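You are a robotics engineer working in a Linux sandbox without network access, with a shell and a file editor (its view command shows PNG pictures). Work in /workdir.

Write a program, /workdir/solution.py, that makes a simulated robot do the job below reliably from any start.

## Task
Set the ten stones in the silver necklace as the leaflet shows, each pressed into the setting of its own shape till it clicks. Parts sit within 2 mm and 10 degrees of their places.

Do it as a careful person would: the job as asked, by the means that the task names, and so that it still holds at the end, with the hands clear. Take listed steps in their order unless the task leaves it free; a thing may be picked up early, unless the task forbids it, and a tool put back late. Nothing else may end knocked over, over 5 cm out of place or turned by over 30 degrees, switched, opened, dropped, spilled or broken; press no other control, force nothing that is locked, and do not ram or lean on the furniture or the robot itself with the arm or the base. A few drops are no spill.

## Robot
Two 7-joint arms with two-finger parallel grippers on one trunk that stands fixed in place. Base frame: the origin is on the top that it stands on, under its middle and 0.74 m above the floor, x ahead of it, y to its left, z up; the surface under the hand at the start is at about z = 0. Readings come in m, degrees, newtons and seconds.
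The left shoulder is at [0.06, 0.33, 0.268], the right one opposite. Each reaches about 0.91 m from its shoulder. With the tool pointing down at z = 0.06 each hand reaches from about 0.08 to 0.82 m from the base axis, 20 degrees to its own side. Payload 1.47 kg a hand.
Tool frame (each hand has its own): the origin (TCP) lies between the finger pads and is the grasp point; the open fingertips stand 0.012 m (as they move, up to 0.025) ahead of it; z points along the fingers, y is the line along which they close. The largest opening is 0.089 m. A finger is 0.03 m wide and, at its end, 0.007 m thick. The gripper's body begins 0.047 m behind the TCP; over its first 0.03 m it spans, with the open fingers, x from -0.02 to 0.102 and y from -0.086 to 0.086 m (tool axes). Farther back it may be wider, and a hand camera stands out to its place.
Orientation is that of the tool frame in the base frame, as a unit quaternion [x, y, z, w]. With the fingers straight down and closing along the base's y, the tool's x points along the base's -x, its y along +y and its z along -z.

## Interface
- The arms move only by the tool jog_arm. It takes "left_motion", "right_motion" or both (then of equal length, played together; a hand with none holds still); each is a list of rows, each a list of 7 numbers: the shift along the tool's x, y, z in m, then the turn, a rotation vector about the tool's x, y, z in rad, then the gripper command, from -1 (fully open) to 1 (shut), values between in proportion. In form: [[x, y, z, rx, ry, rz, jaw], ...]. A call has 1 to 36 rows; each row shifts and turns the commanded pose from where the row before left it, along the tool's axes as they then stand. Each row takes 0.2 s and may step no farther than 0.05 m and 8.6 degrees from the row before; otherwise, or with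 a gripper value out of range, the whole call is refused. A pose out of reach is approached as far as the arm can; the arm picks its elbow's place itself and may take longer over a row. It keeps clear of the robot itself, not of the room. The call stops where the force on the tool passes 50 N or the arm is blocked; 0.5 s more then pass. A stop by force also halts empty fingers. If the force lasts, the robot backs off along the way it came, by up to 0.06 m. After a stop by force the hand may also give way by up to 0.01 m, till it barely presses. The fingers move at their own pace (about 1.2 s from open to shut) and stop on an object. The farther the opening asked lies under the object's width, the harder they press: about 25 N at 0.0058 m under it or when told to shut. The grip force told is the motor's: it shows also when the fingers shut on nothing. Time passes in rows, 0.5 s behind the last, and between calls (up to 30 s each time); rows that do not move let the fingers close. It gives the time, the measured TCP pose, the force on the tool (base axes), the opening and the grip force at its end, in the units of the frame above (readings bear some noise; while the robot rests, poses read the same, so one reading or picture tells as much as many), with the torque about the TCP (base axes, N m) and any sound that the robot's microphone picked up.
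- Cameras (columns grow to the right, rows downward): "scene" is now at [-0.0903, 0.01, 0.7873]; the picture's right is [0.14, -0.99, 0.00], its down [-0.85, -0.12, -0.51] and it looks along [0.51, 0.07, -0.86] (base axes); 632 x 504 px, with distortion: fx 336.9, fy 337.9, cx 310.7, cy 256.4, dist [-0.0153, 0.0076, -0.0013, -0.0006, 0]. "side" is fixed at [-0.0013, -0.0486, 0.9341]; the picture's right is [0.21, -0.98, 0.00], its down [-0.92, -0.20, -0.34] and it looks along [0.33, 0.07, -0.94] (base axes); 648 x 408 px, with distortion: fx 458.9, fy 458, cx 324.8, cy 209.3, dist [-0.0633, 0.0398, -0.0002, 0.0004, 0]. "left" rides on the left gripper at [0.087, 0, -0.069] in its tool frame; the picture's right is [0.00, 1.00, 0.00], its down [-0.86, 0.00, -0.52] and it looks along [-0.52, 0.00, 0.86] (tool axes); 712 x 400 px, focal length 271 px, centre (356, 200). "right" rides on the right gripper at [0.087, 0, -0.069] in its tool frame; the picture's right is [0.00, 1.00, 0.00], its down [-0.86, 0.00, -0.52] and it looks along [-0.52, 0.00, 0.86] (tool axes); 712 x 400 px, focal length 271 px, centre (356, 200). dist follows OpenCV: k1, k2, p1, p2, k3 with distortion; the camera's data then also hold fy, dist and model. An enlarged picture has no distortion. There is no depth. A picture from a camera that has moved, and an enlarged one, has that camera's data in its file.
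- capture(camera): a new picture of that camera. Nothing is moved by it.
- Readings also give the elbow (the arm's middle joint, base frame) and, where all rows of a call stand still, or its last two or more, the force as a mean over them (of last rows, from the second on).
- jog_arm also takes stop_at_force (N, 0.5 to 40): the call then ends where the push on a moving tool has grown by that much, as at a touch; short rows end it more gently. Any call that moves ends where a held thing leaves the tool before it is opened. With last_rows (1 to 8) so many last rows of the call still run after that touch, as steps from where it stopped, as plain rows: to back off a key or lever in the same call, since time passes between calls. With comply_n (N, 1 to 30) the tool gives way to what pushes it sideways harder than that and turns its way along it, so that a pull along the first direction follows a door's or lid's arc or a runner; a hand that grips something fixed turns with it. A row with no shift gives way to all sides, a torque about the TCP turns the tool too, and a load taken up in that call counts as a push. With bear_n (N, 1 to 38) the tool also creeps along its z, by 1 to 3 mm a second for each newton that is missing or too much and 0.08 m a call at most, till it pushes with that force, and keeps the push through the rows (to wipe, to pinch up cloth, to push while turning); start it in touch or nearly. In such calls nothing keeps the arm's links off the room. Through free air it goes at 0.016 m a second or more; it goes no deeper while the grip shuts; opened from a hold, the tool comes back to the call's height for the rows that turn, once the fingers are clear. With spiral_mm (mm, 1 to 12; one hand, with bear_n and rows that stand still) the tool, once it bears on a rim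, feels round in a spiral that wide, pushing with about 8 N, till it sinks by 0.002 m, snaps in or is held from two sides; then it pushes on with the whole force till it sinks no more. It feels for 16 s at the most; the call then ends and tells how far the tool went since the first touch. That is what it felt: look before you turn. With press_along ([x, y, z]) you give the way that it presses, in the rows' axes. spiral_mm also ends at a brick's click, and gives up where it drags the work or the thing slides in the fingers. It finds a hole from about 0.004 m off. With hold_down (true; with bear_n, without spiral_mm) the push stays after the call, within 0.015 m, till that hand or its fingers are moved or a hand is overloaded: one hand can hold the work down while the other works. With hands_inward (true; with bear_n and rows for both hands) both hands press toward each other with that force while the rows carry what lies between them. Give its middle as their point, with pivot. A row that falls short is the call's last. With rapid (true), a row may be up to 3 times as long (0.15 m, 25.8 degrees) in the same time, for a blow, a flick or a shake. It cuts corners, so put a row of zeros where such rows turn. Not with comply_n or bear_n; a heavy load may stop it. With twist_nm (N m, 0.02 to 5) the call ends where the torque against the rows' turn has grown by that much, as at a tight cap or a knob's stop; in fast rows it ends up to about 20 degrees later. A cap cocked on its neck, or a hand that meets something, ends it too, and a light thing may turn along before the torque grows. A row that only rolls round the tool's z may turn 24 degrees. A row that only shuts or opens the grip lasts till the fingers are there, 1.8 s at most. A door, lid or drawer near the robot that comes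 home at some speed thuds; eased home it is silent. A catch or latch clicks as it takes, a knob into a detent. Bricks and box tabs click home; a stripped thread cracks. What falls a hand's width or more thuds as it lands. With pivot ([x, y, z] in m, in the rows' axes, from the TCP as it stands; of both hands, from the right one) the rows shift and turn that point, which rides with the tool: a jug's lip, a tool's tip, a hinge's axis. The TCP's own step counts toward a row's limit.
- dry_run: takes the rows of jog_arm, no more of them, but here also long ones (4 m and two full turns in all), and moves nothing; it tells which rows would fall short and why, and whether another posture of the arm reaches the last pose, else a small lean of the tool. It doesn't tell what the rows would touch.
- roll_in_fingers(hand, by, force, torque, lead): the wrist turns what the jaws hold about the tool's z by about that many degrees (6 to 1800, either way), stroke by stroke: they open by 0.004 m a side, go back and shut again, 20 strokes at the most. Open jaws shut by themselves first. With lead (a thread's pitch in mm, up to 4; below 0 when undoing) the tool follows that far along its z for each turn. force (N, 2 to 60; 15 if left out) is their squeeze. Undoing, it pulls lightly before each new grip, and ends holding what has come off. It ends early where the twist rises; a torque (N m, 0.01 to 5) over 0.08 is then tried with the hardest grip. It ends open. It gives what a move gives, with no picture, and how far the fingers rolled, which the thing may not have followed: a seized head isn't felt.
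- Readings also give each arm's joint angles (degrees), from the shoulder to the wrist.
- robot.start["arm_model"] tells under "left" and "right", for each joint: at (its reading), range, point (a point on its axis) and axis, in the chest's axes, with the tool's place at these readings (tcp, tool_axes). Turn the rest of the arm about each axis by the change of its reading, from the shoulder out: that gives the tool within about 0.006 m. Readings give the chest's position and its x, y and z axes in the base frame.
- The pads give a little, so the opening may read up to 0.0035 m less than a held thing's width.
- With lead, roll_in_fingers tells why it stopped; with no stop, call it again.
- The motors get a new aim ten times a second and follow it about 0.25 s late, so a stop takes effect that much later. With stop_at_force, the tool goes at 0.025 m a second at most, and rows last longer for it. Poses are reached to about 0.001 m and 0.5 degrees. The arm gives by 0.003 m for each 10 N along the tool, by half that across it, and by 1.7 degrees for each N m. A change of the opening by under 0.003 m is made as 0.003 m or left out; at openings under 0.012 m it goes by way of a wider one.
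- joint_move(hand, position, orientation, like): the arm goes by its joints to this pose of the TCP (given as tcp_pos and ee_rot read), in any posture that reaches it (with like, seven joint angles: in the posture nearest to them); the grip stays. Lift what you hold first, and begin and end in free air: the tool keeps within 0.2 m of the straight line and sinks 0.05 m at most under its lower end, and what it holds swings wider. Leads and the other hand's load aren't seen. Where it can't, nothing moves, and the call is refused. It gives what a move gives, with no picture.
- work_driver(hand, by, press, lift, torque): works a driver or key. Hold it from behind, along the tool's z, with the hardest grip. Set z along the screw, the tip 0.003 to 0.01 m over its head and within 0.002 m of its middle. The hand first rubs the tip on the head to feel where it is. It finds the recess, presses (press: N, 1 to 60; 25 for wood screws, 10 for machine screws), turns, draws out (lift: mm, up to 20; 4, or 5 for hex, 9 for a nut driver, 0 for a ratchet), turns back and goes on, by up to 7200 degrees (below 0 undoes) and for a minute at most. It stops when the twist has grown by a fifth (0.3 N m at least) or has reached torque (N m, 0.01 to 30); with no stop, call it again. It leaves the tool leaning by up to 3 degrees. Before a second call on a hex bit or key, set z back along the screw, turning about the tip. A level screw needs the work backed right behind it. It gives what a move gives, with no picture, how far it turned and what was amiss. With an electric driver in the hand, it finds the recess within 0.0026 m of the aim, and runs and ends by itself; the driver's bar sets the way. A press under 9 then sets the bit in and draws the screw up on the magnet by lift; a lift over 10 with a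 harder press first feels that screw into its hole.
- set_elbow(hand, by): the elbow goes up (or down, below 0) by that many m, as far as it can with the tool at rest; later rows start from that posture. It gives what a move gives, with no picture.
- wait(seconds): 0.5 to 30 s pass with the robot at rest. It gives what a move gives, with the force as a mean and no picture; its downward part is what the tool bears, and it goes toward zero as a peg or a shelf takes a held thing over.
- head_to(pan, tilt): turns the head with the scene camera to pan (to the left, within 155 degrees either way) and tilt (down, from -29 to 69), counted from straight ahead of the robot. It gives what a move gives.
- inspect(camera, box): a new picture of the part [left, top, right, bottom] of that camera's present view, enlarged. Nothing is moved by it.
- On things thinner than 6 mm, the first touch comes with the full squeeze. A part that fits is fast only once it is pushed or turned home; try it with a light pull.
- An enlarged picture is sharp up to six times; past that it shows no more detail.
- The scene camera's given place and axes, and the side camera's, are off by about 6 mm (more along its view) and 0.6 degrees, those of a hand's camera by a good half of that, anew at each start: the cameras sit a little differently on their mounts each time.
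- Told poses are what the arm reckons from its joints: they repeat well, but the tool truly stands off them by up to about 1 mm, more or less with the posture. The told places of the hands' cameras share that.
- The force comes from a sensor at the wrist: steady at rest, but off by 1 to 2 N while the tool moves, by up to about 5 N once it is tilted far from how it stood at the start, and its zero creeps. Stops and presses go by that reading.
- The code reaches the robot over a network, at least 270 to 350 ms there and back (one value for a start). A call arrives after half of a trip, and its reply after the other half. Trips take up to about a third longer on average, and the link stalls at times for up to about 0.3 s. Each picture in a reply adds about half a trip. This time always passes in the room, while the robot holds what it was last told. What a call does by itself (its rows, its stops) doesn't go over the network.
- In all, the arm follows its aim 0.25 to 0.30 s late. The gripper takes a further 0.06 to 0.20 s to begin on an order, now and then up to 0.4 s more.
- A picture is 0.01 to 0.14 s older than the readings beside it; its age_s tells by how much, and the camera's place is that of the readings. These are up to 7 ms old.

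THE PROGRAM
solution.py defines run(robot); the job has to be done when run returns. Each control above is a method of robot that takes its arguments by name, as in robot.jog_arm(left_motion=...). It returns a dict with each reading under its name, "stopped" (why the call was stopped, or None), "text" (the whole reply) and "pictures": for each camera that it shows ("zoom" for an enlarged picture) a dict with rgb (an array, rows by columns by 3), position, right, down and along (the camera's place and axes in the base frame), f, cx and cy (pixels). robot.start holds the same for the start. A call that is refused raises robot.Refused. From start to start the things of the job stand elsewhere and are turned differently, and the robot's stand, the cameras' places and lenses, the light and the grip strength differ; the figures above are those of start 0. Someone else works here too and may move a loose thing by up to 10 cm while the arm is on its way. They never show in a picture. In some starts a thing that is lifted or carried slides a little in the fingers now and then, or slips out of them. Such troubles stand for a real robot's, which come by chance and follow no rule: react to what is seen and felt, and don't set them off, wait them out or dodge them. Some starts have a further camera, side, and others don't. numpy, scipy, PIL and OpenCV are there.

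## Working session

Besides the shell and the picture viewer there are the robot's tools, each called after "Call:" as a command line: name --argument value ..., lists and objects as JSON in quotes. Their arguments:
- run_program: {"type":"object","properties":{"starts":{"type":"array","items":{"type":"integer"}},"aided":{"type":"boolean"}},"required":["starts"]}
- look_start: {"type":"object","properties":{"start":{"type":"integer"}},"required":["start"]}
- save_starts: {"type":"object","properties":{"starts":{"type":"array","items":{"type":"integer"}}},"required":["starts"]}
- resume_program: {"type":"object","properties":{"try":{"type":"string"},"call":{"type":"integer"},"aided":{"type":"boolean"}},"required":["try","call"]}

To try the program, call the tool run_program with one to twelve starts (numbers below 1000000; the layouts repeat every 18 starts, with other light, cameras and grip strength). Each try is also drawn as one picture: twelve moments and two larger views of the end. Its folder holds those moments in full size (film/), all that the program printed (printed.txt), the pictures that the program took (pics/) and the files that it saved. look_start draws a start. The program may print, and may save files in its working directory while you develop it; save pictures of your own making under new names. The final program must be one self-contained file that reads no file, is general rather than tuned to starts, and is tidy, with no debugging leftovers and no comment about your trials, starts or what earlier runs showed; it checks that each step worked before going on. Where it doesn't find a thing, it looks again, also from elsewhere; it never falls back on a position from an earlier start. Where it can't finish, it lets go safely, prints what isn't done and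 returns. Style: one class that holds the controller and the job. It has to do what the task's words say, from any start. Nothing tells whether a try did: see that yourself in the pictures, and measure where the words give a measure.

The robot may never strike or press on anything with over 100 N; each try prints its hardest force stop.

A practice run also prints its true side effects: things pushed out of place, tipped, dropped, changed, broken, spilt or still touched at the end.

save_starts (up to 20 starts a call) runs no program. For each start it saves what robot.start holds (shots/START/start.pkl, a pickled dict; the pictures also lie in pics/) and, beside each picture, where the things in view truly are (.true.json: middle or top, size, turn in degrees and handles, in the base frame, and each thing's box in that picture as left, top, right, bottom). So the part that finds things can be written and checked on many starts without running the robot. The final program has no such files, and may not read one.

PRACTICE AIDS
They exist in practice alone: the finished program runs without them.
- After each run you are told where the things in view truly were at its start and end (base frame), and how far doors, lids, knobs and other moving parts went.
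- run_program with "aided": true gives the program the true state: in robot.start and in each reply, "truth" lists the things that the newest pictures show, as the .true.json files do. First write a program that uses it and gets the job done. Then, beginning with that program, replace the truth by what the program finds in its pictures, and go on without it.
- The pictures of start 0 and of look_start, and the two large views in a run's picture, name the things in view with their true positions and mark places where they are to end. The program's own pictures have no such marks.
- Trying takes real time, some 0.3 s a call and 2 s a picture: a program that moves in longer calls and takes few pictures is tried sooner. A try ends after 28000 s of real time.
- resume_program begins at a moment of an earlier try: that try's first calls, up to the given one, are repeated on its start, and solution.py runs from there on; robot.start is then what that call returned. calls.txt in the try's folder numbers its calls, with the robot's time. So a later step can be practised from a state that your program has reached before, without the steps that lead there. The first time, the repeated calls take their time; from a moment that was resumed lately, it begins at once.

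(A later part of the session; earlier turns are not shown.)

```bash
cd /workdir && ls -R runs/003_start0; cat runs/003_start0/calls.txt; cut -c1-400 runs/003_start0/printed.txt | head -70
```

```text
runs/003_start0:
calls.txt
film
film.png
pics
printed.txt
solution.py

runs/003_start0/film:
00_0s.png
01_0s.png
02_5s.png
03_5s.png
04_5s.png
05_5s.png
06_10s.png
07_10s.png
08_10s.png
09_10s.png
10_15s.png
11_15s.png

runs/003_start0/pics:
000_left.json
000_left.png
000_right.json
000_right.png
000_scene.json
000_scene.png
000_side.json
000_side.png
003_scene.json
003_scene.png
004_zoom.json
004_zoom.png
005_zoom.json
005_zoom.png
008_right.json
008_right.png
009_zoom.json
009_zoom.png
011_right.json
011_right.png
012_zoom.json
012_zoom.png
1 2.8 s jog_arm
2 4.3 s jog_arm
3 4.7 s capture
4 5.3 s inspect
5 5.8 s inspect
6 9.9 s jog_arm
7 10.3 s capture
8 10.9 s inspect
9 13.4 s jog_arm
10 13.8 s capture
11 14.3 s inspect
[{'name': 'large oval turquoise', 'centre': [0.246, 0.187, 0.015], 'size': [0.023, 0.031, 0.014], 'yaw': -120.0, 'tilt': 0, 'foot_top_z': [0.008, 0.022]}, {'name': 'amber drop', 'centre': [0.381, -0.13, 0.006], 'size': [0.018, 0.027, 0.013], 'yaw': 93.0, 'tilt': 0, 'foot_top_z': [0.0, 0.013]}, {'name': 'oval amethyst', 'centre': [0.341, -0.226, 0.014], 'size': [0.016, 0.022, 0.012], 'yaw': -103.0,
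time: 2.8
left_tcp_pos: [0.3872, 0.2536, 0.3329]
left_ee_rot: [0.0, 1.0, 0.0, 0.0]
left_contact_force: [-0.2, 0.2, -0.2]
left_wrist_torque: [-0.03, -0.02, -0.01]
left_width: 0.0888
left_finger_force: 0.1
left_joint angles: [34.6, -29.3, -16.3, 125.9, -8.0, 82.5, -158.6]
left_elbow: [-0.0129, 0.399, 0.548]
right_tcp_pos: [0.3499, -0.3499, 0.3001]
right_ee_rot: [0.001, 1.0, 0.001, 0.0]
right_contact_force: [0.0, 0.0, 0.1]
right_wrist_torque: [0.01, 0.0, 0.0]
right_width: 0.0888
right_finger_force: 0.0
right_joint angles: [58.6, -55.5, -39.9, 135.3, -31.9, 92.3, -148.1]
right_elbow: [-0.025, -0.534, 0.467]
right joints allow a turn about the tool's z of: [360.0, -80.0]
chest position: [0.0, -0.0, 0.268]
chest axes: [[1.0, 0.0, 0.0], [0.0, 1.0, 0.0], [0.0, 0.0, 1.0]]
head pan, tilt: [8.2, 59.3]
['stopped', 'text', 'time', 'left_tcp_pos', 'left_ee_rot', 'left_contact_force', 'left_wrist_torque', 'left_width', 'left_finger_force', 'left_joint angles', 'left_elbow', 'right_tcp_pos', 'right_ee_rot', 'right_contact_force', 'right_wrist_torque', 'right_width', 'right_finger_force', 'right_joint angles', 'right_elbow', "right joints allow a turn about the tool's z of", 'chest position', 'chest 
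time: 4.3
left_tcp_pos: [0.3495, 0.3498, 0.2997]
left_ee_rot: [-0.001, 1.0, -0.001, 0.001]
left_contact_force: [-0.1, 0.2, -0.3]
left_wrist_torque: [0.0, -0.02, 0.0]
left_width: 0.0888
left_finger_force: 0.1
left_joint angles: [28.6, -41.9, -23.4, 137.5, -15.4, 82.2, -167.1]
left_elbow: [-0.0699, 0.4249, 0.5179]
right_tcp_pos: [0.35, -0.3497, 0.3]
right_ee_rot: [0.001, 1.0, 0.001, 0.0]
right_contact_force: [0.0, 0.3, -0.1]
right_wrist_torque: [-0.04, 0.0, 0.0]
right_width: 0.0888
right_finger_force: 0.1
right_joint angles: [58.6, -55.5, -40.0, 135.3, -31.9, 92.3, -148.1]
right_elbow: [-0.025, -0.534, 0.467]
left joints allow a turn about the tool's z of: [80.0, -360.0]
chest position: [0.0, -0.0, 0.268]
chest axes: [[1.0, 0.0001, 0.0], [-0.0001, 1.0, 0.0], [0.0, 0.0, 1.0]]
head pan, tilt: [8.2, 59.3]
['stopped', 'text', 'time', 'left_tcp_pos', 'left_ee_rot', 'left_contact_force', 'left_wrist_torque', 'left_width', 'left_finger_force', 'left_joint angles', 'left_elbow', 'right_tcp_pos', 'right_ee_rot', 'right_contact_force', 'right_wrist_torque', 'right_width', 'right_finger_force', 'right_joint angles', 'right_elbow', "left joints allow a turn about the tool's z of", 'chest position', 'chest a
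taken ['stopped', 'text', 'taken', 'truth', 'pictures']
3.60 times; it has an f, cx and cy of its own {'position': array([-0.0903,  0.0101,  0.7873]), 'right': array([ 0.1423, -0.9898,  0.    ]), 'down': array([-0.8512, -0.1223, -0.5103]), 'along': array([ 0.5051,  0.0726, -0.86  ]), 'f': 1212.5, 'cx': 173.5, 'cy': 616.8, 'age_s': 0.043, 'rgb': (504, 632, 3)}
[ 0.00104022  0.         -1.00498702]
time: 9.9
left_tcp_pos: [0.3496, 0.3496, 0.2996]
left_ee_rot: [0.0, 1.0, 0.0, 0.0]
left_contact_force: [0.0, -0.1, -0.2]
left_wrist_torque: [0.03, -0.01, 0.0]
left_width: 0.0888
left_finger_force: 0.0
left_joint angles: [28.6, -41.7, -23.3, 137.4, -15.5, 82.2, -167.0]
left_elbow: [-0.0701, 0.4241, 0.5191]
right_tcp_pos: [0.3087, 0.0193, 0.129]
right_ee_rot: [0.0, 0.963, -0.001, -0.268]
right_contact_force: [-0.1, -0.1, -0.1]
right_wrist_torque: [0.02, -0.01, -0.02]
right_width: 0.0888
right_finger_force: 0.0
right_joint angles: [87.9, 24.3, -49.6, 112.1, 36.3, 82.4, -158.1]
right_elbow: [0.1048, -0.1801, 0.521]
right joints allow a turn about the tool's z of: [360.0, -20.0]
chest position: [0.0, -0.0, 0.268]
chest axes: [[1.0, 0.0, 0.0], [0.0, 1.0, 0.0], [0.0, 0.0, 1.0]]
head pan, tilt: [8.2, 59.3]
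['stopped', 'text', 'time', 'left_tcp_pos', 'left_ee_rot', 'left_contact_force', 'left_wrist_torque', 'left_width', 'left_finger_force', 'left_joint angles', 'left_elbow', 'right_tcp_pos', 'right_ee_rot', 'right_contact_force', 'right_wrist_torque', 'right_width', 'right_finger_force', 'right_joint angles', 'right_elbow', "right joints allow a turn about the tool's z of", 'chest position', 'chest 
```

View /workdir/runs/003_start0/film.png

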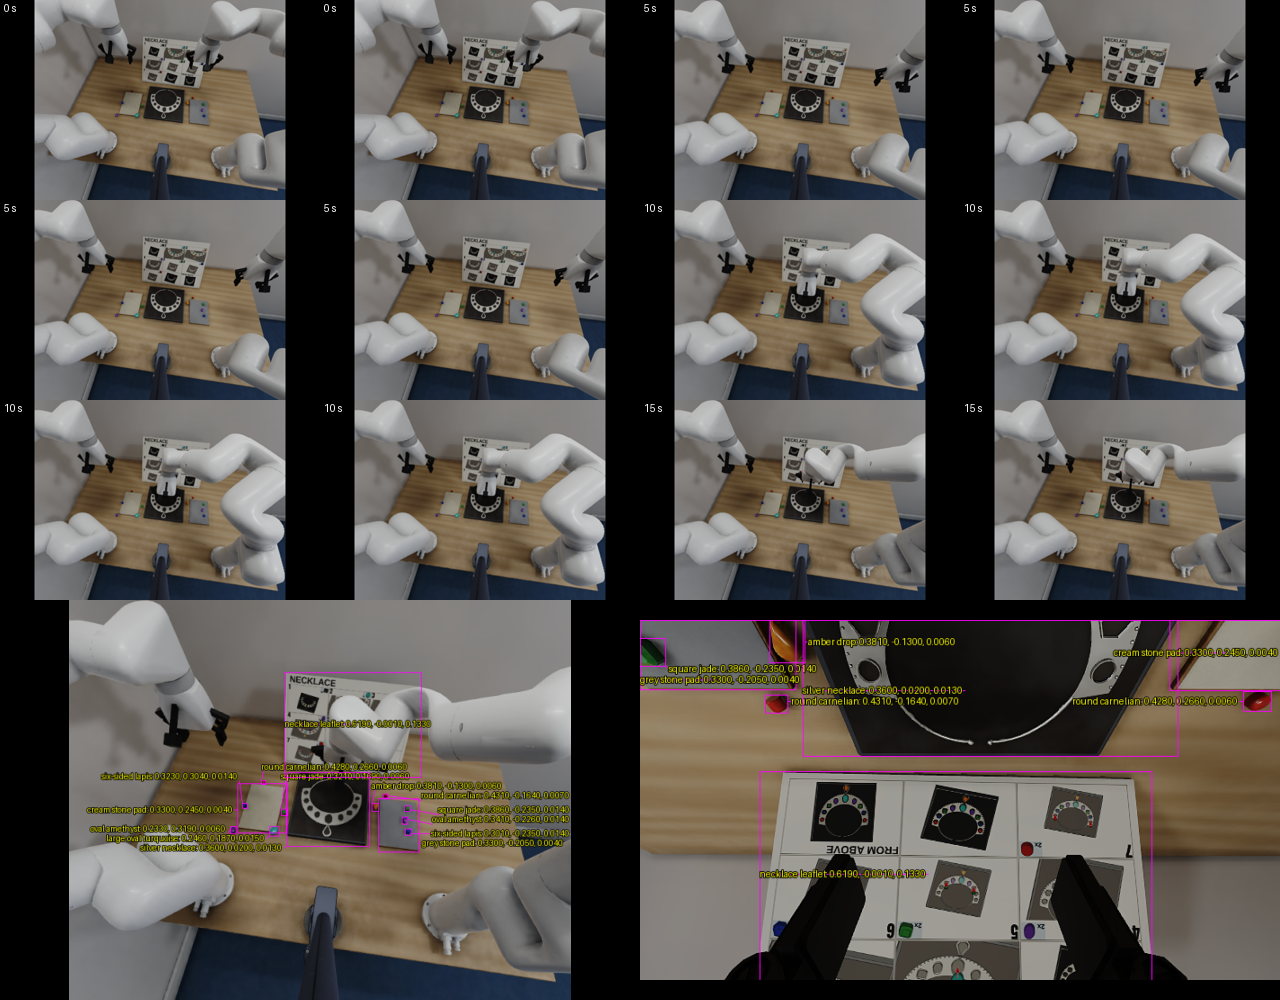

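View /workdir/runs/003_start0/pics/004_zoom.png

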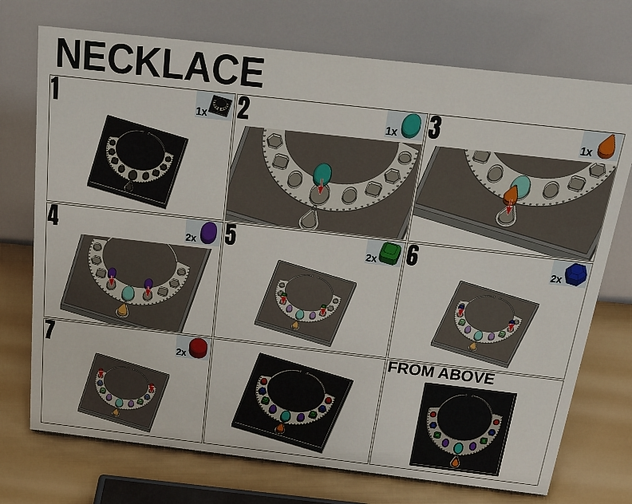

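View /workdir/runs/003_start0/pics/005_zoom.png

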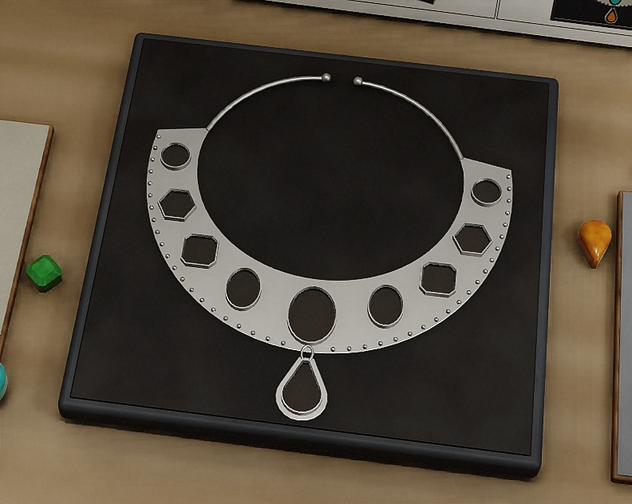

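View /workdir/runs/003_start0/pics/008_right.png

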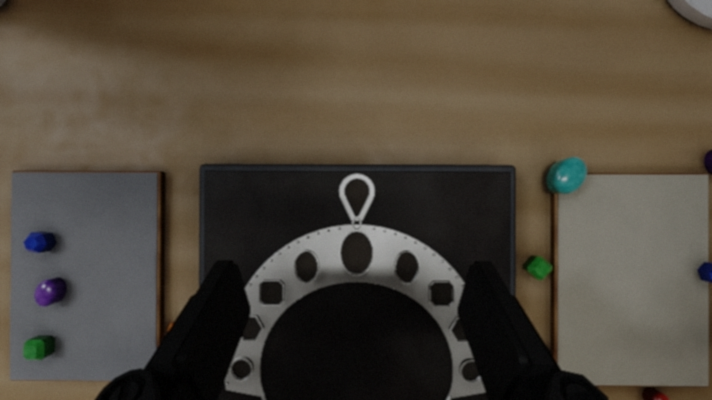

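View /workdir/runs/003_start0/pics/009_zoom.png

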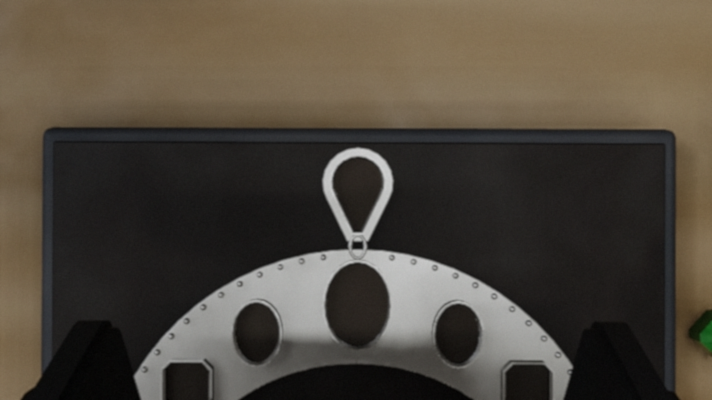

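```bash
cd /workdir && cat > lib.py <<'EOF'
import numpy as np, json, pickle
from scipy.spatial.transform import Rotation as Rot
D=Rot.from_quat([0,1,0,0])
CAMP=np.array([0.087,0,-0.069])
a=np.radians(31.08)
CAMR=np.array([[0,1,0],[-np.cos(a),0,-np.sin(a)],[-np.sin(a),0,np.cos(a)]]).T  # columns right, down, along in tool
def down(yaw=0,pitch=0,roll=0):
    return Rot.from_euler('z',yaw,degrees=True)*D*Rot.from_euler('y',pitch,degrees=True)*Rot.from_euler('x',roll,degrees=True)
class B:
    def __init__(s,robot):
        s.r=robot; s.st=robot.start; s.jaw={'left':-1,'right':-1}; s.log=[]
    def pose(s,h): return np.array(s.st[h+'_tcp_pos']),Rot.from_quat(s.st[h+'_ee_rot'])
    def rows(s,h,p,R,jaw,step=0.04,p0=None,R0=None):
        if p0 is None: p0,R0=s.pose(h)
        rv=(R0.inv()*R).as_rotvec()
        n=int(max(np.ceil(np.linalg.norm(np.array(p)-p0)/step),np.ceil(np.degrees(np.linalg.norm(rv))/8),1))
        rows=[];Rc=R0
        for i in range(n):
            d=Rc.inv().apply((np.array(p)-p0)/n)
            rows.append([float(x) for x in [*d,*(rv/n),jaw]]); Rc=Rc*Rot.from_rotvec(rv/n)
        return rows
    def jog(s,h,rows,**k):
        for i in range(0,len(rows),36):
            s.st=s.r.jog_arm(**{h+'_motion':rows[i:i+36]},**k)
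        return s.st
    def go(s,h,p,R=None,jaw=None,step=0.04,still=0,**k):
        if R is None: R=s.pose(h)[1]
        if jaw is not None: s.jaw[h]=jaw
        s.jog(h,s.rows(h,p,R,s.jaw[h],step)+[[0,0,0,0,0,0,s.jaw[h]]]*still,**k)
        s.show(h,p,R)
        return s.st
    def show(s,h,p=None,R=None):
        q,Q=s.pose(h)
        e='' if p is None else f'err {np.round((q-p)*1000,1)} {np.round(np.degrees((Q*R.inv()).as_rotvec()),2)}'
        extra=[l for l in s.st['text'].split('\n') if not l.startswith(('left','right','chest','head','time'))]
        print(f"t={s.st['time']} {h} {q} {e} F={s.st[h+'_contact_force']} T={s.st[h+'_wrist_torque']} w={s.st[h+'_width']} gf={s.st[h+'_finger_force']} J={s.st[h+'_joint angles']} stop={s.st['stopped']} {extra}")
    def grip(s,h,w,n=1):
        s.jaw[h]=float(np.clip(1-2*w/0.0888,-1,1))
        s.jog(h,[[0,0,0,0,0,0,s.jaw[h]]]*n); s.show(h)
    def wait(s,h,t=0.5):
        s.st=s.r.wait(seconds=t); s.show(h)
    def campose(s,h):
        p,R=s.pose(h); return p+R.apply(CAMP), R.as_matrix()@CAMR
    def aim(s,h,target,R,dist,**k):
        al=R.apply(CAMR[:,2]); c=np.array(target)-dist*al
        return s.go(h,c-R.apply(CAMP),R,**k)
    def zoom(s,h,target,z=6,tag=None):
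        c,M=s.campose(h); q=M.T@(np.array(target)-c)
        u=356+270.9*q[0]/q[2]; v=200+270.9*q[1]/q[2]
        w,hh=356/z,200/z
        u=np.clip(u,w,712-w); v=np.clip(v,hh,400-hh)
        r=s.r.inspect(camera=h,box=[int(round(x)) for x in (u-w,v-hh,u+w,v+hh)])
        p=r['pictures']['zoom']; s.log.append(dict(tag=tag,hand=h,target=list(target),pic=p,st={k:v for k,v in s.st.items() if k not in('pictures','text')},truth=r.get('truth')))
        return p
    def save(s): pickle.dump(s.log,open('log.pkl','wb'))
EOF
cat > solution.py <<'EOF'
import sys; sys.path.insert(0,'/workdir')
from lib import *
def run(robot):
    b=B(robot)
    T=robot.start['truth']
    for t in T[:10]:
        c=np.array(t['centre']); h='left' if c[1]>0.02 else 'right'
        if t['name'][:4]=='six-' and h=='left': continue
        if t['name'][:4]=='oval' and h=='left': continue
        if t['name'][:4]=='squa' and h=='right': continue
        for yaw,pitch in ((0,31),(0,-15),(60 if h=='right' else -60,-15)):
            b.aim(h,c,down(yaw,pitch),0.17 if pitch>0 else 0.19,still=2)
            b.zoom(h,c,6,t['name'])
        b.go(h,[0.3,0.3 if h=='left' else -0.3,0.2],down())
    b.save()
EOF
```

```text
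(no output)
```

Call:
run_program --starts '[0]' --aided true

```text
start 0: the program ran to its end; ended at 102 s after 49 calls; force stops 0; side effects: pressed on wallx+ with the arm or base; picture: runs/004_start0/film.png
truly, at the start (base frame, m): large oval turquoise middle [0.246, 0.187, 0.015], turned -120.0 degrees; amber drop middle [0.381, -0.13, 0.006], turned 93.0 degrees; oval amethyst middle [0.341, -0.226, 0.014], turned -103.0 degrees; oval amethyst middle [0.233, 0.319, 0.006], turned 96.0 degrees; square jade middle [0.321, 0.169, 0.006], turned -42.0 degrees; square jade middle [0.386, -0.235, 0.014], turned -90.0 degrees; six-sided lapis middle [0.301, -0.235, 0.014], turned 82.0 degrees; six-sided lapis middle [0.323, 0.304, 0.014], turned 78.0 degrees; round carnelian middle [0.428, 0.266, 0.006], turned -73.0 degrees; round carnelian middle [0.431, -0.164, 0.007], turned -79.0 degrees; necklace leaflet middle [0.619, -0.001, 0.133], turned -91.0 degrees; grey stone pad middle [0.33, -0.205, 0.004], turned -90.0 degrees; silver necklace middle [0.36, 0.02, 0.013], turned -90.0 degrees; cream stone pad middle [0.33, 0.245, 0.004], turned -90.0 degrees
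truly, at the end (base frame, m): large oval turquoise middle [0.246, 0.187, 0.015], turned -120.0 degrees; amber drop middle [0.381, -0.13, 0.006], turned 93.0 degrees; oval amethyst middle [0.341, -0.226, 0.014], turned -103.0 degrees; oval amethyst middle [0.233, 0.319, 0.006], turned 96.0 degrees; square jade middle [0.321, 0.169, 0.006], turned -42.0 degrees; square jade middle [0.386, -0.235, 0.014], turned -90.0 degrees; six-sided lapis middle [0.301, -0.235, 0.014], turned 82.0 degrees; six-sided lapis middle [0.323, 0.304, 0.014], turned 78.0 degrees; round carnelian middle [0.428, 0.266, 0.006], turned -73.0 degrees; round carnelian middle [0.431, -0.164, 0.007], turned -79.0 degrees; cream stone pad middle [0.33, 0.245, 0.004], turned -90.0 degrees; grey stone pad middle [0.33, -0.205, 0.004], turned -90.0 degrees; silver necklace middle [0.36, 0.02, 0.013], turned -90.0 degrees; necklace leaflet middle [0.619, -0.001, 0.133], turned -91.0 degrees
]
t=80.0 left [0.4665 0.2664 0.0717] err [-0.3  0.4 -0.3] [-0.11  0.1   0.03] F=[0.3, 0.2, -0.1] T=[-0.03, 0.04, 0.03] w=0.0888 gf=0.1 J=[134.7, -46.1, -117.7, 107.4, -29.8, 83.7, -147.9] stop=None ['hardest press of base, trunk or arm so far: 822 N', 'stops so far: 5']
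t=83.1 left [0.3931 0.2656 0.0937] err [ 0.1 -0.4  0. ] [0.   0.18 0.  ] F=[0.6, -0.1, -0.4] T=[0.03, 0.08, -0.01] w=0.0888 gf=0.0 J=[62.7, -30.5, -59.3, 161.9, -58.1, 32.1, -126.3] stop=None ['hardest press of base, trunk or arm so far: 822 N', 'stops so far: 5']
t=86.8 left [0.4086 0.288  0.0969] err [-1.9 -8.3  3.2] [-0.65  0.04 19.67] F=[-0.1, -0.4, -0.5] T=[0.06, -0.01, 0.02] w=0.0888 gf=0.0 J=[71.0, -49.9, -77.9, 157.0, -62.8, 42.4, -175.4] stop=stopped in row 7 (left hand): the arm was blocked (forearm on something outside); the commanded pose is now the measured one ['the left forearm leant on something, up to 853 N', 'hardest press of base, trunk or arm so far: 851 N', 'stops so far: 6', 'stopped in row 7 (left hand): the arm was blocked (forearm on something outside); the commanded pose is now the measured one']
t=89.5 left [0.2991 0.301  0.1992] err [-0.9  1.  -0.8] [ 0.23 -0.11 -0.34] F=[-0.1, -0.2, -0.4] T=[0.02, -0.01, 0.0] w=0.0888 gf=0.1 J=[51.9, -60.1, -37.0, 157.9, -32.3, 78.5, -141.7] stop=None ['the left forearm leant on something, up to 987 N', 'hardest press of base, trunk or arm so far: 986 N', 'stops so far: 6']
t=92.2 right [ 0.4699 -0.1637  0.0736] err [0.1 0.3 0.6] [ 0.06 -0.15  0.22] F=[0.0, -0.4, 0.1] T=[0.06, -0.02, -0.05] w=0.0888 gf=0.2 J=[140.5, -71.6, -99.0, 99.2, -47.5, 96.3, -124.8] stop=None ['hardest press of base, trunk or arm so far: 986 N', 'stops so far: 6']
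t=95.3 right [ 0.396  -0.1642  0.0951] err [-0.  -0.2  0.4] [-0.2   0.18 -0.26] F=[0.3, -0.1, 0.1] T=[0.02, 0.05, 0.02] w=0.0888 gf=0.1 J=[108.7, -60.1, -78.7, 151.1, -81.1, 67.2, -95.6] stop=None ['hardest press of base, trunk or arm so far: 986 N', 'stops so far: 6']
t=98.8 right [ 0.4134 -0.1943  0.0947] err [-0.1 -0.   0. ] [ 0.13 -0.06  0.06] F=[0.1, 0.1, -0.1] T=[-0.02, 0.01, 0.0] w=0.0888 gf=0.1 J=[97.8, -75.1, -82.8, 149.2, -78.2, 65.9, -172.7] stop=None ['hardest press of base, trunk or arm so far: 986 N', 'stops so far: 6']
t=101.9 right [ 0.2999 -0.2995  0.2   ] err [-0.1  0.5  0. ] [0.23 0.   0.  ] F=[0.4, -0.1, 0.5] T=[0.0, 0.05, 0.0] w=0.0888 gf=0.0 J=[69.2, -73.3, -46.3, 155.7, -43.7, 90.4, -128.1] stop=None ['hardest press of base, trunk or arm so far: 986 N', 'stops so far: 6']
```

```bash
cd /workdir && cut -c1-420 runs/004_start0/printed.txt; ls runs/004_start0
```

```text
t=2.6 left [0.285  0.187  0.0811] err [0.2 0.  0.1] [ 0.06 -0.15  0.22] F=[-0.2, 0.5, 0.4] T=[-0.06, -0.07, 0.07] w=0.0888 gf=0.1 J=[41.1, -0.7, -18.0, 144.6, 12.7, 65.3, -164.8] stop=None []
t=8.5 left [0.2454 0.1843 0.1313] err [34.4 -2.7 28.6] [-1.99  1.45  2.86] F=[-0.1, 0.2, -0.4] T=[-0.01, -0.03, 0.01] w=0.0888 gf=0.0 J=[67.8, -61.1, -28.3, 176.2, -41.3, 58.4, -104.4] stop=stopped in row 7 (left hand): the arm was blocked (forearm on something outside); the commanded pose is now the measured one ['the left forearm leant on something, up to 784 N', 'hardest press of base, trunk or arm so far: 781 N',
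t=11.4 left [0.2464 0.1852 0.1314] err [ 17.9 -32.1  28.7] [-0.43  1.86 60.64] F=[-0.1, 0.0, -0.4] T=[0.02, -0.02, 0.0] w=0.0888 gf=0.0 J=[64.1, -59.8, -24.5, 176.7, -37.7, 56.3, -109.5] stop=stopped in row 2 (left hand): the arm was blocked (forearm on something outside); the commanded pose is now the measured one ['the left forearm leant on something, up to 64 N', 'hardest press of base, trunk or arm so far: 781 N'
t=14.4 left [0.2561 0.2023 0.1437] err [-43.9 -97.7 -56.3] [ -0.92 -11.82   0.57] F=[0.1, -0.1, 0.0] T=[0.04, 0.02, 0.0] w=0.0888 gf=0.1 J=[58.0, -61.2, -23.1, 175.0, -33.0, 58.9, -118.4] stop=stopped in row 3 (left hand): the arm was blocked (forearm on something outside); the commanded pose is now the measured one ['the left forearm leant on something, up to 115 N', 'hardest press of base, trunk or arm so far: 781 
t=17.0 right [ 0.4194 -0.13    0.0719] err [-0.4  0.  -0.1] [ 0.22 -0.04 -0.06] F=[-0.4, -0.1, 0.2] T=[0.02, -0.07, -0.02] w=0.0888 gf=0.0 J=[55.6, 29.2, -36.7, 111.1, 26.8, 78.1, -175.5] stop=None ['hardest press of base, trunk or arm so far: 781 N', 'stops so far: 3']
t=20.1 right [ 0.3465 -0.1295  0.0944] err [0.5 0.5 0.7] [-0.24  0.07  0.08] F=[0.0, 0.1, 0.1] T=[0.0, 0.01, 0.0] w=0.0888 gf=0.1 J=[63.0, -16.4, -28.3, 160.1, -37.9, 27.1, -112.4] stop=None ['hardest press of base, trunk or arm so far: 781 N', 'stops so far: 3']
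t=23.6 right [ 0.3634 -0.1606  0.0932] err [-0.1 -0.3 -0.5] [-0.01 -0.25 -0.12] F=[0.0, 0.1, 0.0] T=[-0.02, 0.0, 0.0] w=0.0888 gf=0.0 J=[90.1, -41.9, -74.9, 158.9, -58.3, 35.7, -174.9] stop=None ['hardest press of base, trunk or arm so far: 781 N', 'stops so far: 3']
t=26.7 right [ 0.3002 -0.3002  0.2011] err [ 0.2 -0.2  1.1] [ 0.34 -0.11  0.23] F=[-0.1, 0.0, 0.5] T=[-0.01, -0.01, 0.0] w=0.0888 gf=0.0 J=[53.8, -61.2, -38.2, 157.4, -33.2, 79.4, -140.4] stop=None ['hardest press of base, trunk or arm so far: 781 N', 'stops so far: 3']
t=29.1 right [ 0.3799 -0.2265  0.0789] err [ 0.1 -0.5 -1.1] [-0.03  0.47 -0.11] F=[-0.2, -0.2, 0.1] T=[0.02, -0.03, -0.03] w=0.0888 gf=0.1 J=[129.1, -31.4, -112.3, 126.6, -18.5, 73.5, -147.8] stop=None ['hardest press of base, trunk or arm so far: 781 N', 'stops so far: 3']
t=32.2 right [ 0.3059 -0.226   0.1014] err [-0.1  0.  -0.3] [-0.47 -0.17  0.05] F=[0.0, 0.0, 0.1] T=[0.01, 0.0, 0.01] w=0.0888 gf=0.0 J=[54.2, -46.3, -37.5, 175.0, -52.8, 42.2, -117.5] stop=None ['hardest press of base, trunk or arm so far: 781 N', 'stops so far: 3']
t=35.8 right [ 0.3229 -0.254   0.1019] err [-0.6  2.3  0.2] [-0.01  0.14 -1.84] F=[-0.1, -0.1, -0.1] T=[0.02, -0.02, 0.0] w=0.0888 gf=0.1 J=[77.6, -115.7, -76.6, 166.7, -84.4, 103.1, -175.6] stop=None ['hardest press of base, trunk or arm so far: 781 N', 'stops so far: 3']
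t=38.9 right [ 0.2994 -0.3001  0.2008] err [-0.6 -0.1  0.8] [ 0.23 -0.11 -0.11] F=[0.0, 0.0, 0.1] T=[0.0, -0.01, 0.0] w=0.0888 gf=0.1 J=[79.3, -83.8, -48.9, 154.2, -49.6, 100.5, -120.0] stop=None ['hardest press of base, trunk or arm so far: 781 N', 'stops so far: 3']
t=41.5 left [0.3598 0.1685 0.0717] err [ 0.  -0.5 -0.3] [ 0.11  0.1  -0.03] F=[-0.2, 0.0, 0.2] T=[0.02, -0.05, 0.03] w=0.0888 gf=0.1 J=[60.9, 17.3, -40.7, 127.8, 21.7, 71.1, -174.5] stop=None ['hardest press of base, trunk or arm so far: 781 N', 'stops so far: 3']
t=44.6 left [0.2857 0.1694 0.0937] err [-0.3  0.4  0. ] [ 0.13  0.07 -0.1 ] F=[0.0, -0.1, -0.2] T=[0.03, 0.0, 0.0] w=0.0888 gf=0.0 J=[51.3, -33.9, -16.2, 173.8, -35.7, 31.8, -113.9] stop=None ['hardest press of base, trunk or arm so far: 781 N', 'stops so far: 3']
t=62.5 left [0.3494 0.213  0.1151] err [45.9 13.7 21.4] [-2.96 -0.89 10.47] F=[-0.4, -0.4, -0.2] T=[0.05, -0.06, 0.03] w=0.0888 gf=0.2 J=[67.9, -51.9, -63.8, 166.5, -56.3, 40.9, -175.3] stop=stopped in row 10 (left hand): the arm was blocked (forearm on something outside); the commanded pose is now the measured one ['the left forearm leant on something, up to 824 N', 'hardest press of base, trunk or arm so far: 822 N
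t=65.3 left [0.3465 0.2171 0.1177] err [ 46.5 -82.9 -82.3] [ -7.45 -15.26 -47.2 ] F=[-0.1, -0.3, -0.3] T=[0.04, -0.02, 0.0] w=0.0888 gf=0.1 J=[65.2, -50.2, -59.8, 166.9, -52.7, 41.0, -175.2] stop=stopped in row 2 (left hand): the arm was blocked (forearm on something outside); the commanded pose is now the measured one ['the left forearm leant on something, up to 92 N', 'hardest press of base, trunk or arm so far: 82
t=67.4 right [ 0.3401 -0.2352  0.0798] err [ 0.3 -0.2 -0.2] [ 0.11 -0.04 -0.03] F=[-0.2, -0.1, 0.3] T=[0.02, -0.05, -0.02] w=0.0888 gf=0.1 J=[111.9, -72.1, -89.1, 132.0, -48.7, 93.7, -119.3] stop=None ['hardest press of base, trunk or arm so far: 822 N', 'stops so far: 5']
t=70.5 right [ 0.2657 -0.235   0.1018] err [-0.3  0.   0.1] [0.   0.07 0.  ] F=[0.2, 0.0, 0.3] T=[0.0, 0.05, 0.01] w=0.0888 gf=0.3 J=[73.7, -84.5, -57.1, 179.4, -71.5, 80.8, -105.0] stop=None ['hardest press of base, trunk or arm so far: 822 N', 'stops so far: 5']
t=73.6 right [ 0.2826 -0.2616  0.1029] err [-0.9  3.7  1.2] [-0.05  0.08 -5.21] F=[-0.1, -0.1, 0.2] T=[0.0, -0.01, 0.0] w=0.0888 gf=0.1 J=[65.2, -115.7, -75.6, 174.9, -79.2, 102.0, -175.5] stop=None ['hardest press of base, trunk or arm so far: 822 N', 'stops so far: 5']
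t=76.8 right [ 0.2991 -0.2996  0.1997] err [-0.9  0.4 -0.3] [-0.23 -0.11 -0.23] F=[-0.1, -0.1, 0.2] T=[0.01, -0.01, 0.0] w=0.0888 gf=0.1 J=[78.7, -82.6, -48.8, 154.5, -49.3, 99.6, -120.4] stop=None ['hardest press of base, trunk or arm so far: 822 N', 'stops so far: 5']
t=80.0 left [0.4665 0.2664 0.0717] err [-0.3  0.4 -0.3] [-0.11  0.1   0.03] F=[0.3, 0.2, -0.1] T=[-0.03, 0.04, 0.03] w=0.0888 gf=0.1 J=[134.7, -46.1, -117.7, 107.4, -29.8, 83.7, -147.9] stop=None ['hardest press of base, trunk or arm so far: 822 N', 'stops so far: 5']
t=83.1 left [0.3931 0.2656 0.0937] err [ 0.1 -0.4  0. ] [0.   0.18 0.  ] F=[0.6, -0.1, -0.4] T=[0.03, 0.08, -0.01] w=0.0888 gf=0.0 J=[62.7, -30.5, -59.3, 161.9, -58.1, 32.1, -126.3] stop=None ['hardest press of base, trunk or arm so far: 822 N', 'stops so far: 5']
t=86.8 left [0.4086 0.288  0.0969] err [-1.9 -8.3  3.2] [-0.65  0.04 19.67] F=[-0.1, -0.4, -0.5] T=[0.06, -0.01, 0.02] w=0.0888 gf=0.0 J=[71.0, -49.9, -77.9, 157.0, -62.8, 42.4, -175.4] stop=stopped in row 7 (left hand): the arm was blocked (forearm on something outside); the commanded pose is now the measured one ['the left forearm leant on something, up to 853 N', 'hardest press of base, trunk or arm so far: 851 N'
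t=89.5 left [0.2991 0.301  0.1992] err [-0.9  1.  -0.8] [ 0.23 -0.11 -0.34] F=[-0.1, -0.2, -0.4] T=[0.02, -0.01, 0.0] w=0.0888 gf=0.1 J=[51.9, -60.1, -37.0, 157.9, -32.3, 78.5, -141.7] stop=None ['the left forearm leant on something, up to 987 N', 'hardest press of base, trunk or arm so far: 986 N', 'stops so far: 6']
t=92.2 right [ 0.4699 -0.1637  0.0736] err [0.1 0.3 0.6] [ 0.06 -0.15  0.22] F=[0.0, -0.4, 0.1] T=[0.06, -0.02, -0.05] w=0.0888 gf=0.2 J=[140.5, -71.6, -99.0, 99.2, -47.5, 96.3, -124.8] stop=None ['hardest press of base, trunk or arm so far: 986 N', 'stops so far: 6']
t=95.3 right [ 0.396  -0.1642  0.0951] err [-0.  -0.2  0.4] [-0.2   0.18 -0.26] F=[0.3, -0.1, 0.1] T=[0.02, 0.05, 0.02] w=0.0888 gf=0.1 J=[108.7, -60.1, -78.7, 151.1, -81.1, 67.2, -95.6] stop=None ['hardest press of base, trunk or arm so far: 986 N', 'stops so far: 6']
t=98.8 right [ 0.4134 -0.1943  0.0947] err [-0.1 -0.   0. ] [ 0.13 -0.06  0.06] F=[0.1, 0.1, -0.1] T=[-0.02, 0.01, 0.0] w=0.0888 gf=0.1 J=[97.8, -75.1, -82.8, 149.2, -78.2, 65.9, -172.7] stop=None ['hardest press of base, trunk or arm so far: 986 N', 'stops so far: 6']
t=101.9 right [ 0.2999 -0.2995  0.2   ] err [-0.1  0.5  0. ] [0.23 0.   0.  ] F=[0.4, -0.1, 0.5] T=[0.0, 0.05, 0.0] w=0.0888 gf=0.0 J=[69.2, -73.3, -46.3, 155.7, -43.7, 90.4, -128.1] stop=None ['hardest press of base, trunk or arm so far: 986 N', 'stops so far: 6']
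calls.txt
film
film.png
log.pkl
pics
printed.txt
solution.py
```

View /workdir/runs/004_start0/film.png

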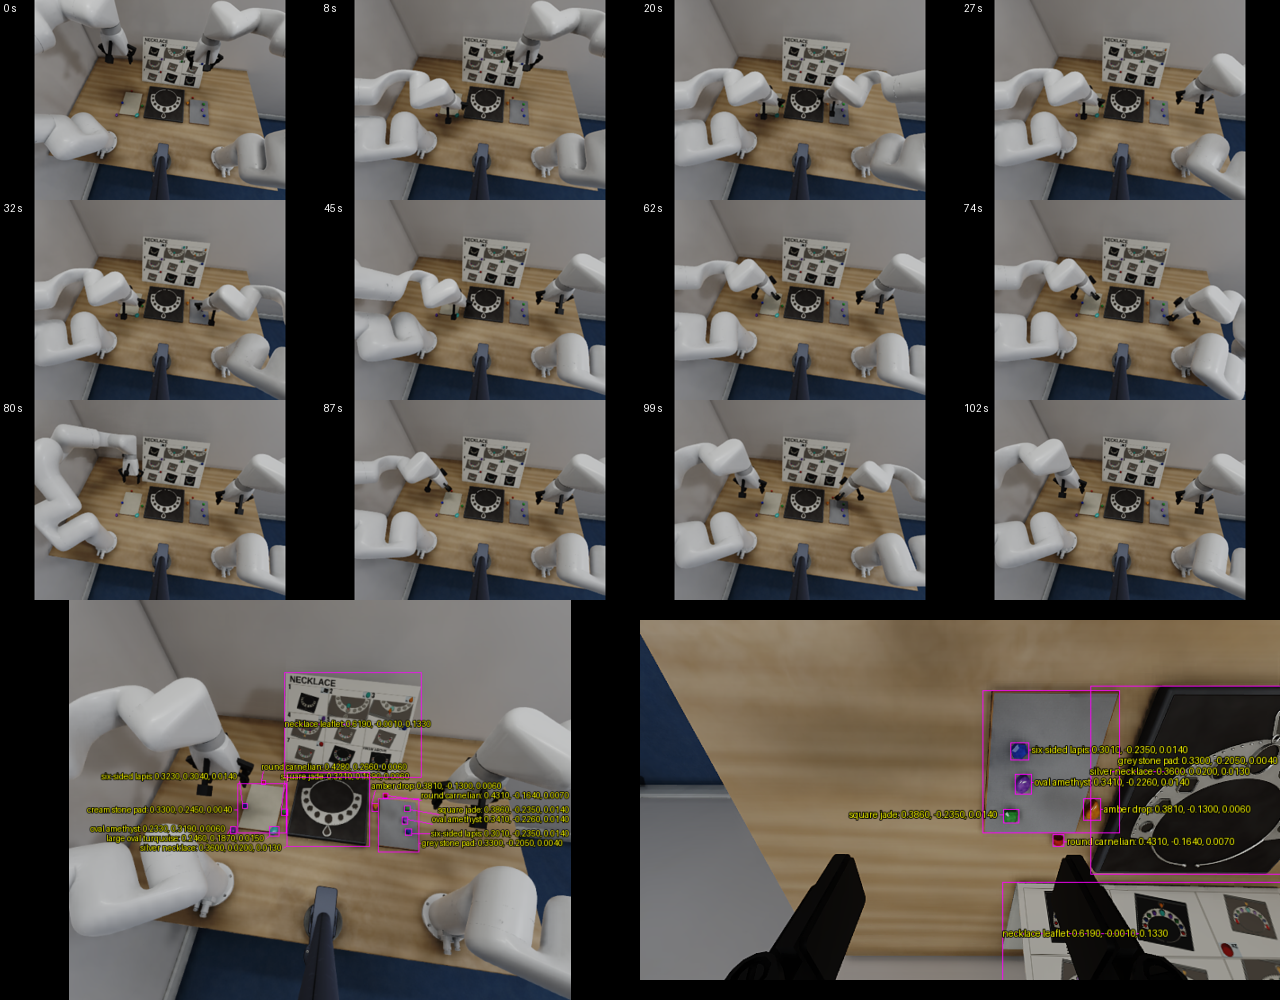

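```bash
cd /workdir && cat > mont.py <<'EOF'
import cv2,numpy as np
def montage(ims,cols,name,size=None,labels=None):
    ims=[np.ascontiguousarray(i) for i in ims]
    if size: ims=[cv2.resize(i,size,interpolation=cv2.INTER_AREA) for i in ims]
    H=max(i.shape[0] for i in ims);W=max(i.shape[1] for i in ims)
    out=np.zeros((H*((len(ims)+cols-1)//cols),W*cols,3),np.uint8)
    for k,i in enumerate(ims):
        i=i.copy()
        if labels: cv2.putText(i,str(labels[k]),(3,14),0,0.45,(255,255,0),1)
        out[k//cols*H:k//cols*H+i.shape[0],k%cols*W:k%cols*W+i.shape[1]]=i
    cv2.imwrite(name,out[...,::-1])
def gam(i,g=0.7): return (255*(i/255.)**g).astype(np.uint8)
EOF
python3 -c "
from mont import *
import pickle
L=pickle.load(open('runs/004_start0/log.pkl','rb'))
ims=[gam(l['pic']['rgb'][20:380,176:536]) for l in L]
montage(ims[:12],4,'v/a.png',labels=[l['tag'] for l in L]); montage(ims[12:],3,'v/b.png',labels=[l['tag'] for l in L[12:]])
print(L[0]['pic']['f'])
"
```

```text
1617.6
```

View /workdir/v/a.png

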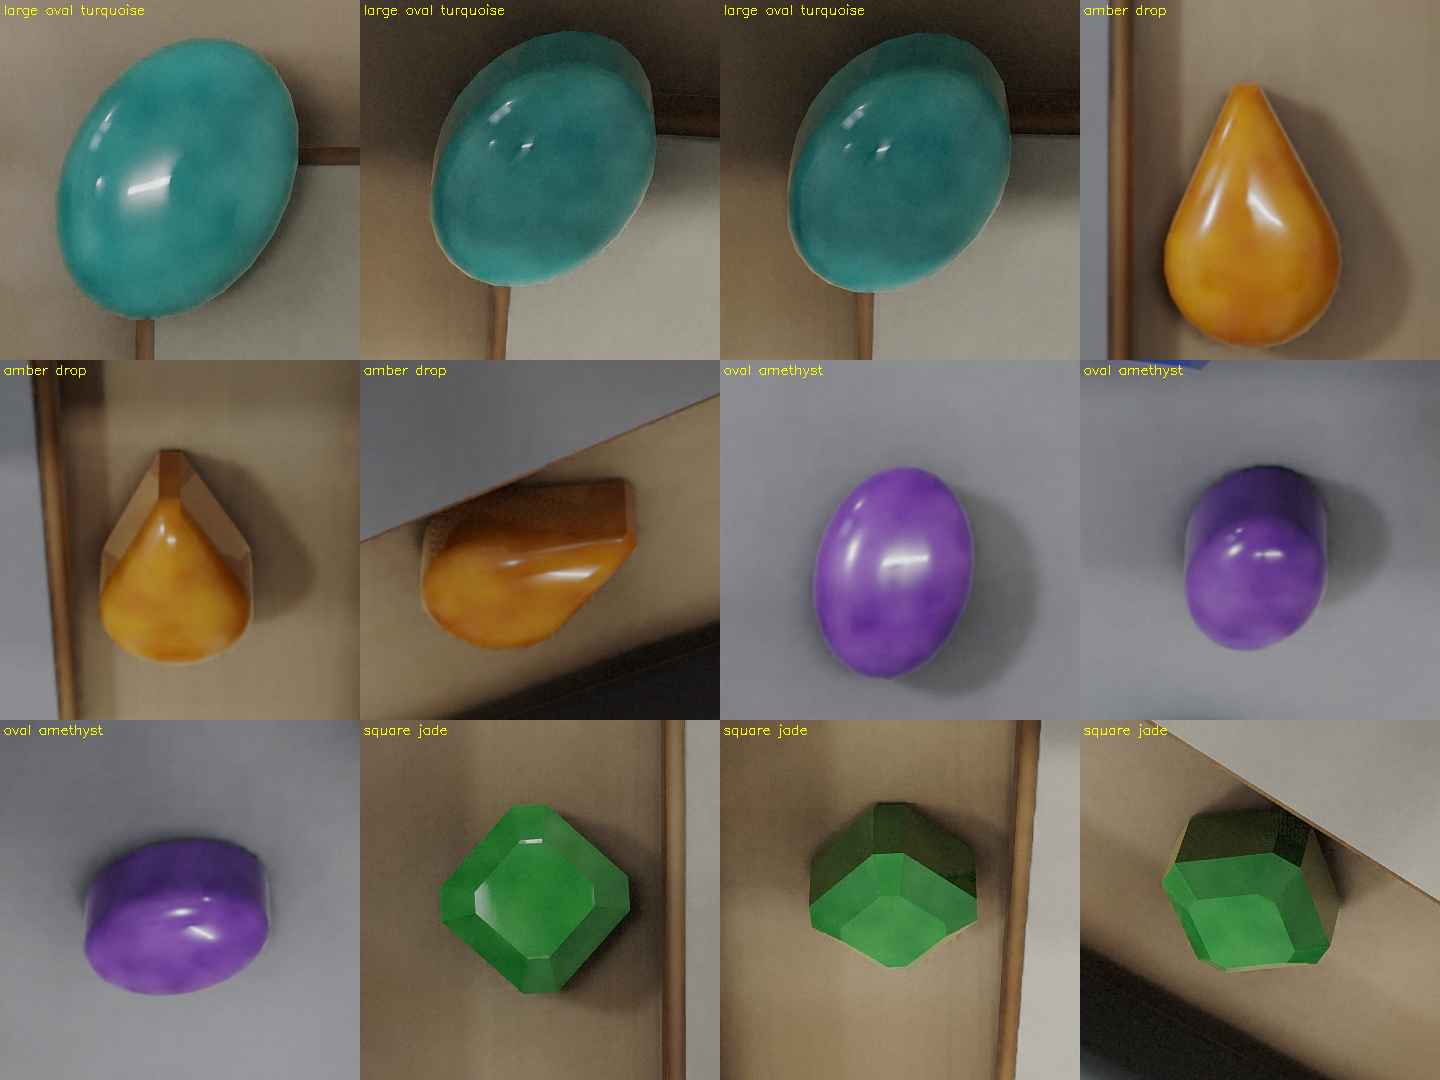

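View /workdir/v/b.png

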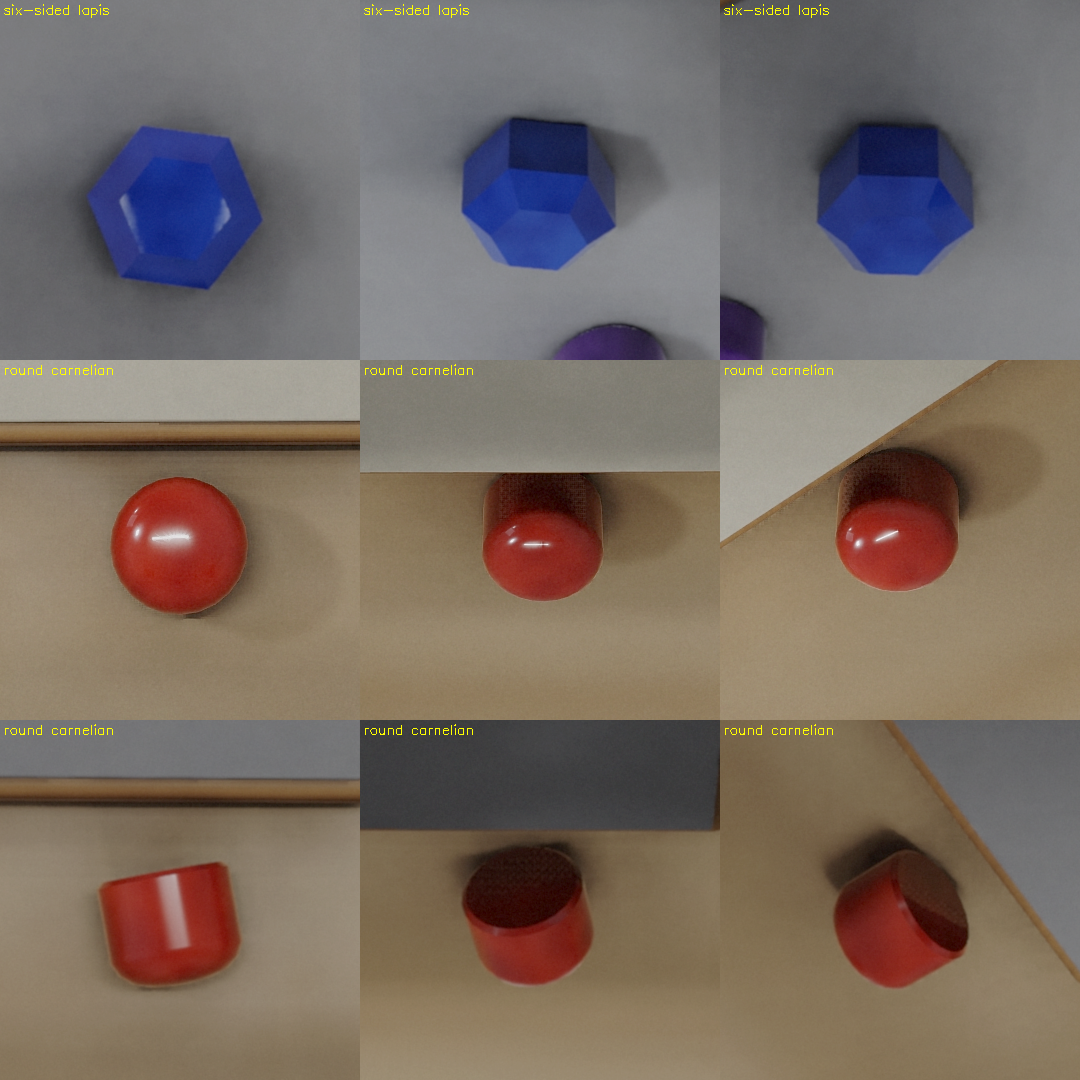

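```bash
cd /workdir && cat > ortho.py <<'EOF'
import pickle,cv2,numpy as np,json
from mont import *
def proj(p,P):
    q=(P-p['position'])@np.array([p['right'],p['down'],p['along']]).T
    x=q[...,0]/q[...,2];y=q[...,1]/q[...,2]
    if 'dist' in p:
        k1,k2,p1,p2,k3=p['dist'];r=x*x+y*y;f=1+k1*r+k2*r*r+k3*r**3
        x,y=x*f+2*p1*x*y+p2*(r+2*x*x),y*f+p1*(r+2*y*y)+2*p2*x*y
    return np.stack([p['cx']+p['f']*x,p['cy']+p.get('fy',p['f'])*y],-1)
def ortho(p,x0,x1,y0,y1,res,z=0):
    X,Y=np.meshgrid(np.arange(x1,x0,-res),np.arange(y1,y0,-res),indexing='ij')
    uv=proj(p,np.stack([X,Y,np.full_like(X,z)],-1)).astype(np.float32)
    return cv2.remap(p['rgb'],uv[...,0]-0.5,uv[...,1]-0.5,cv2.INTER_LINEAR)
if __name__=='__main__':
    ims=[]
    for s in range(18):
        p=pickle.load(open(f'shots/{s}/start.pkl','rb'))['pictures']['scene']
        o=ortho(p,-0.2,0.9,-0.9,0.9,0.003)
        for y in (0.5,0.6,0.7,0.8,-0.6,-0.7): cv2.line(o,(int((0.9-y)/0.003),0),(int((0.9-y)/0.003),400),(0,255,0),1)
        for x in (0,0.7,0.8): cv2.line(o,(0,int((0.9-x)/0.003)),(600,int((0.9-x)/0.003)),(0,255,0),1)
        ims.append(o)
    montage(ims[:9],3,'v/a.png',labels=range(9));montage(ims[9:],3,'v/b.png',labels=range(9,18))
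EOF
python3 ortho.py
```

```text
(no output)
```

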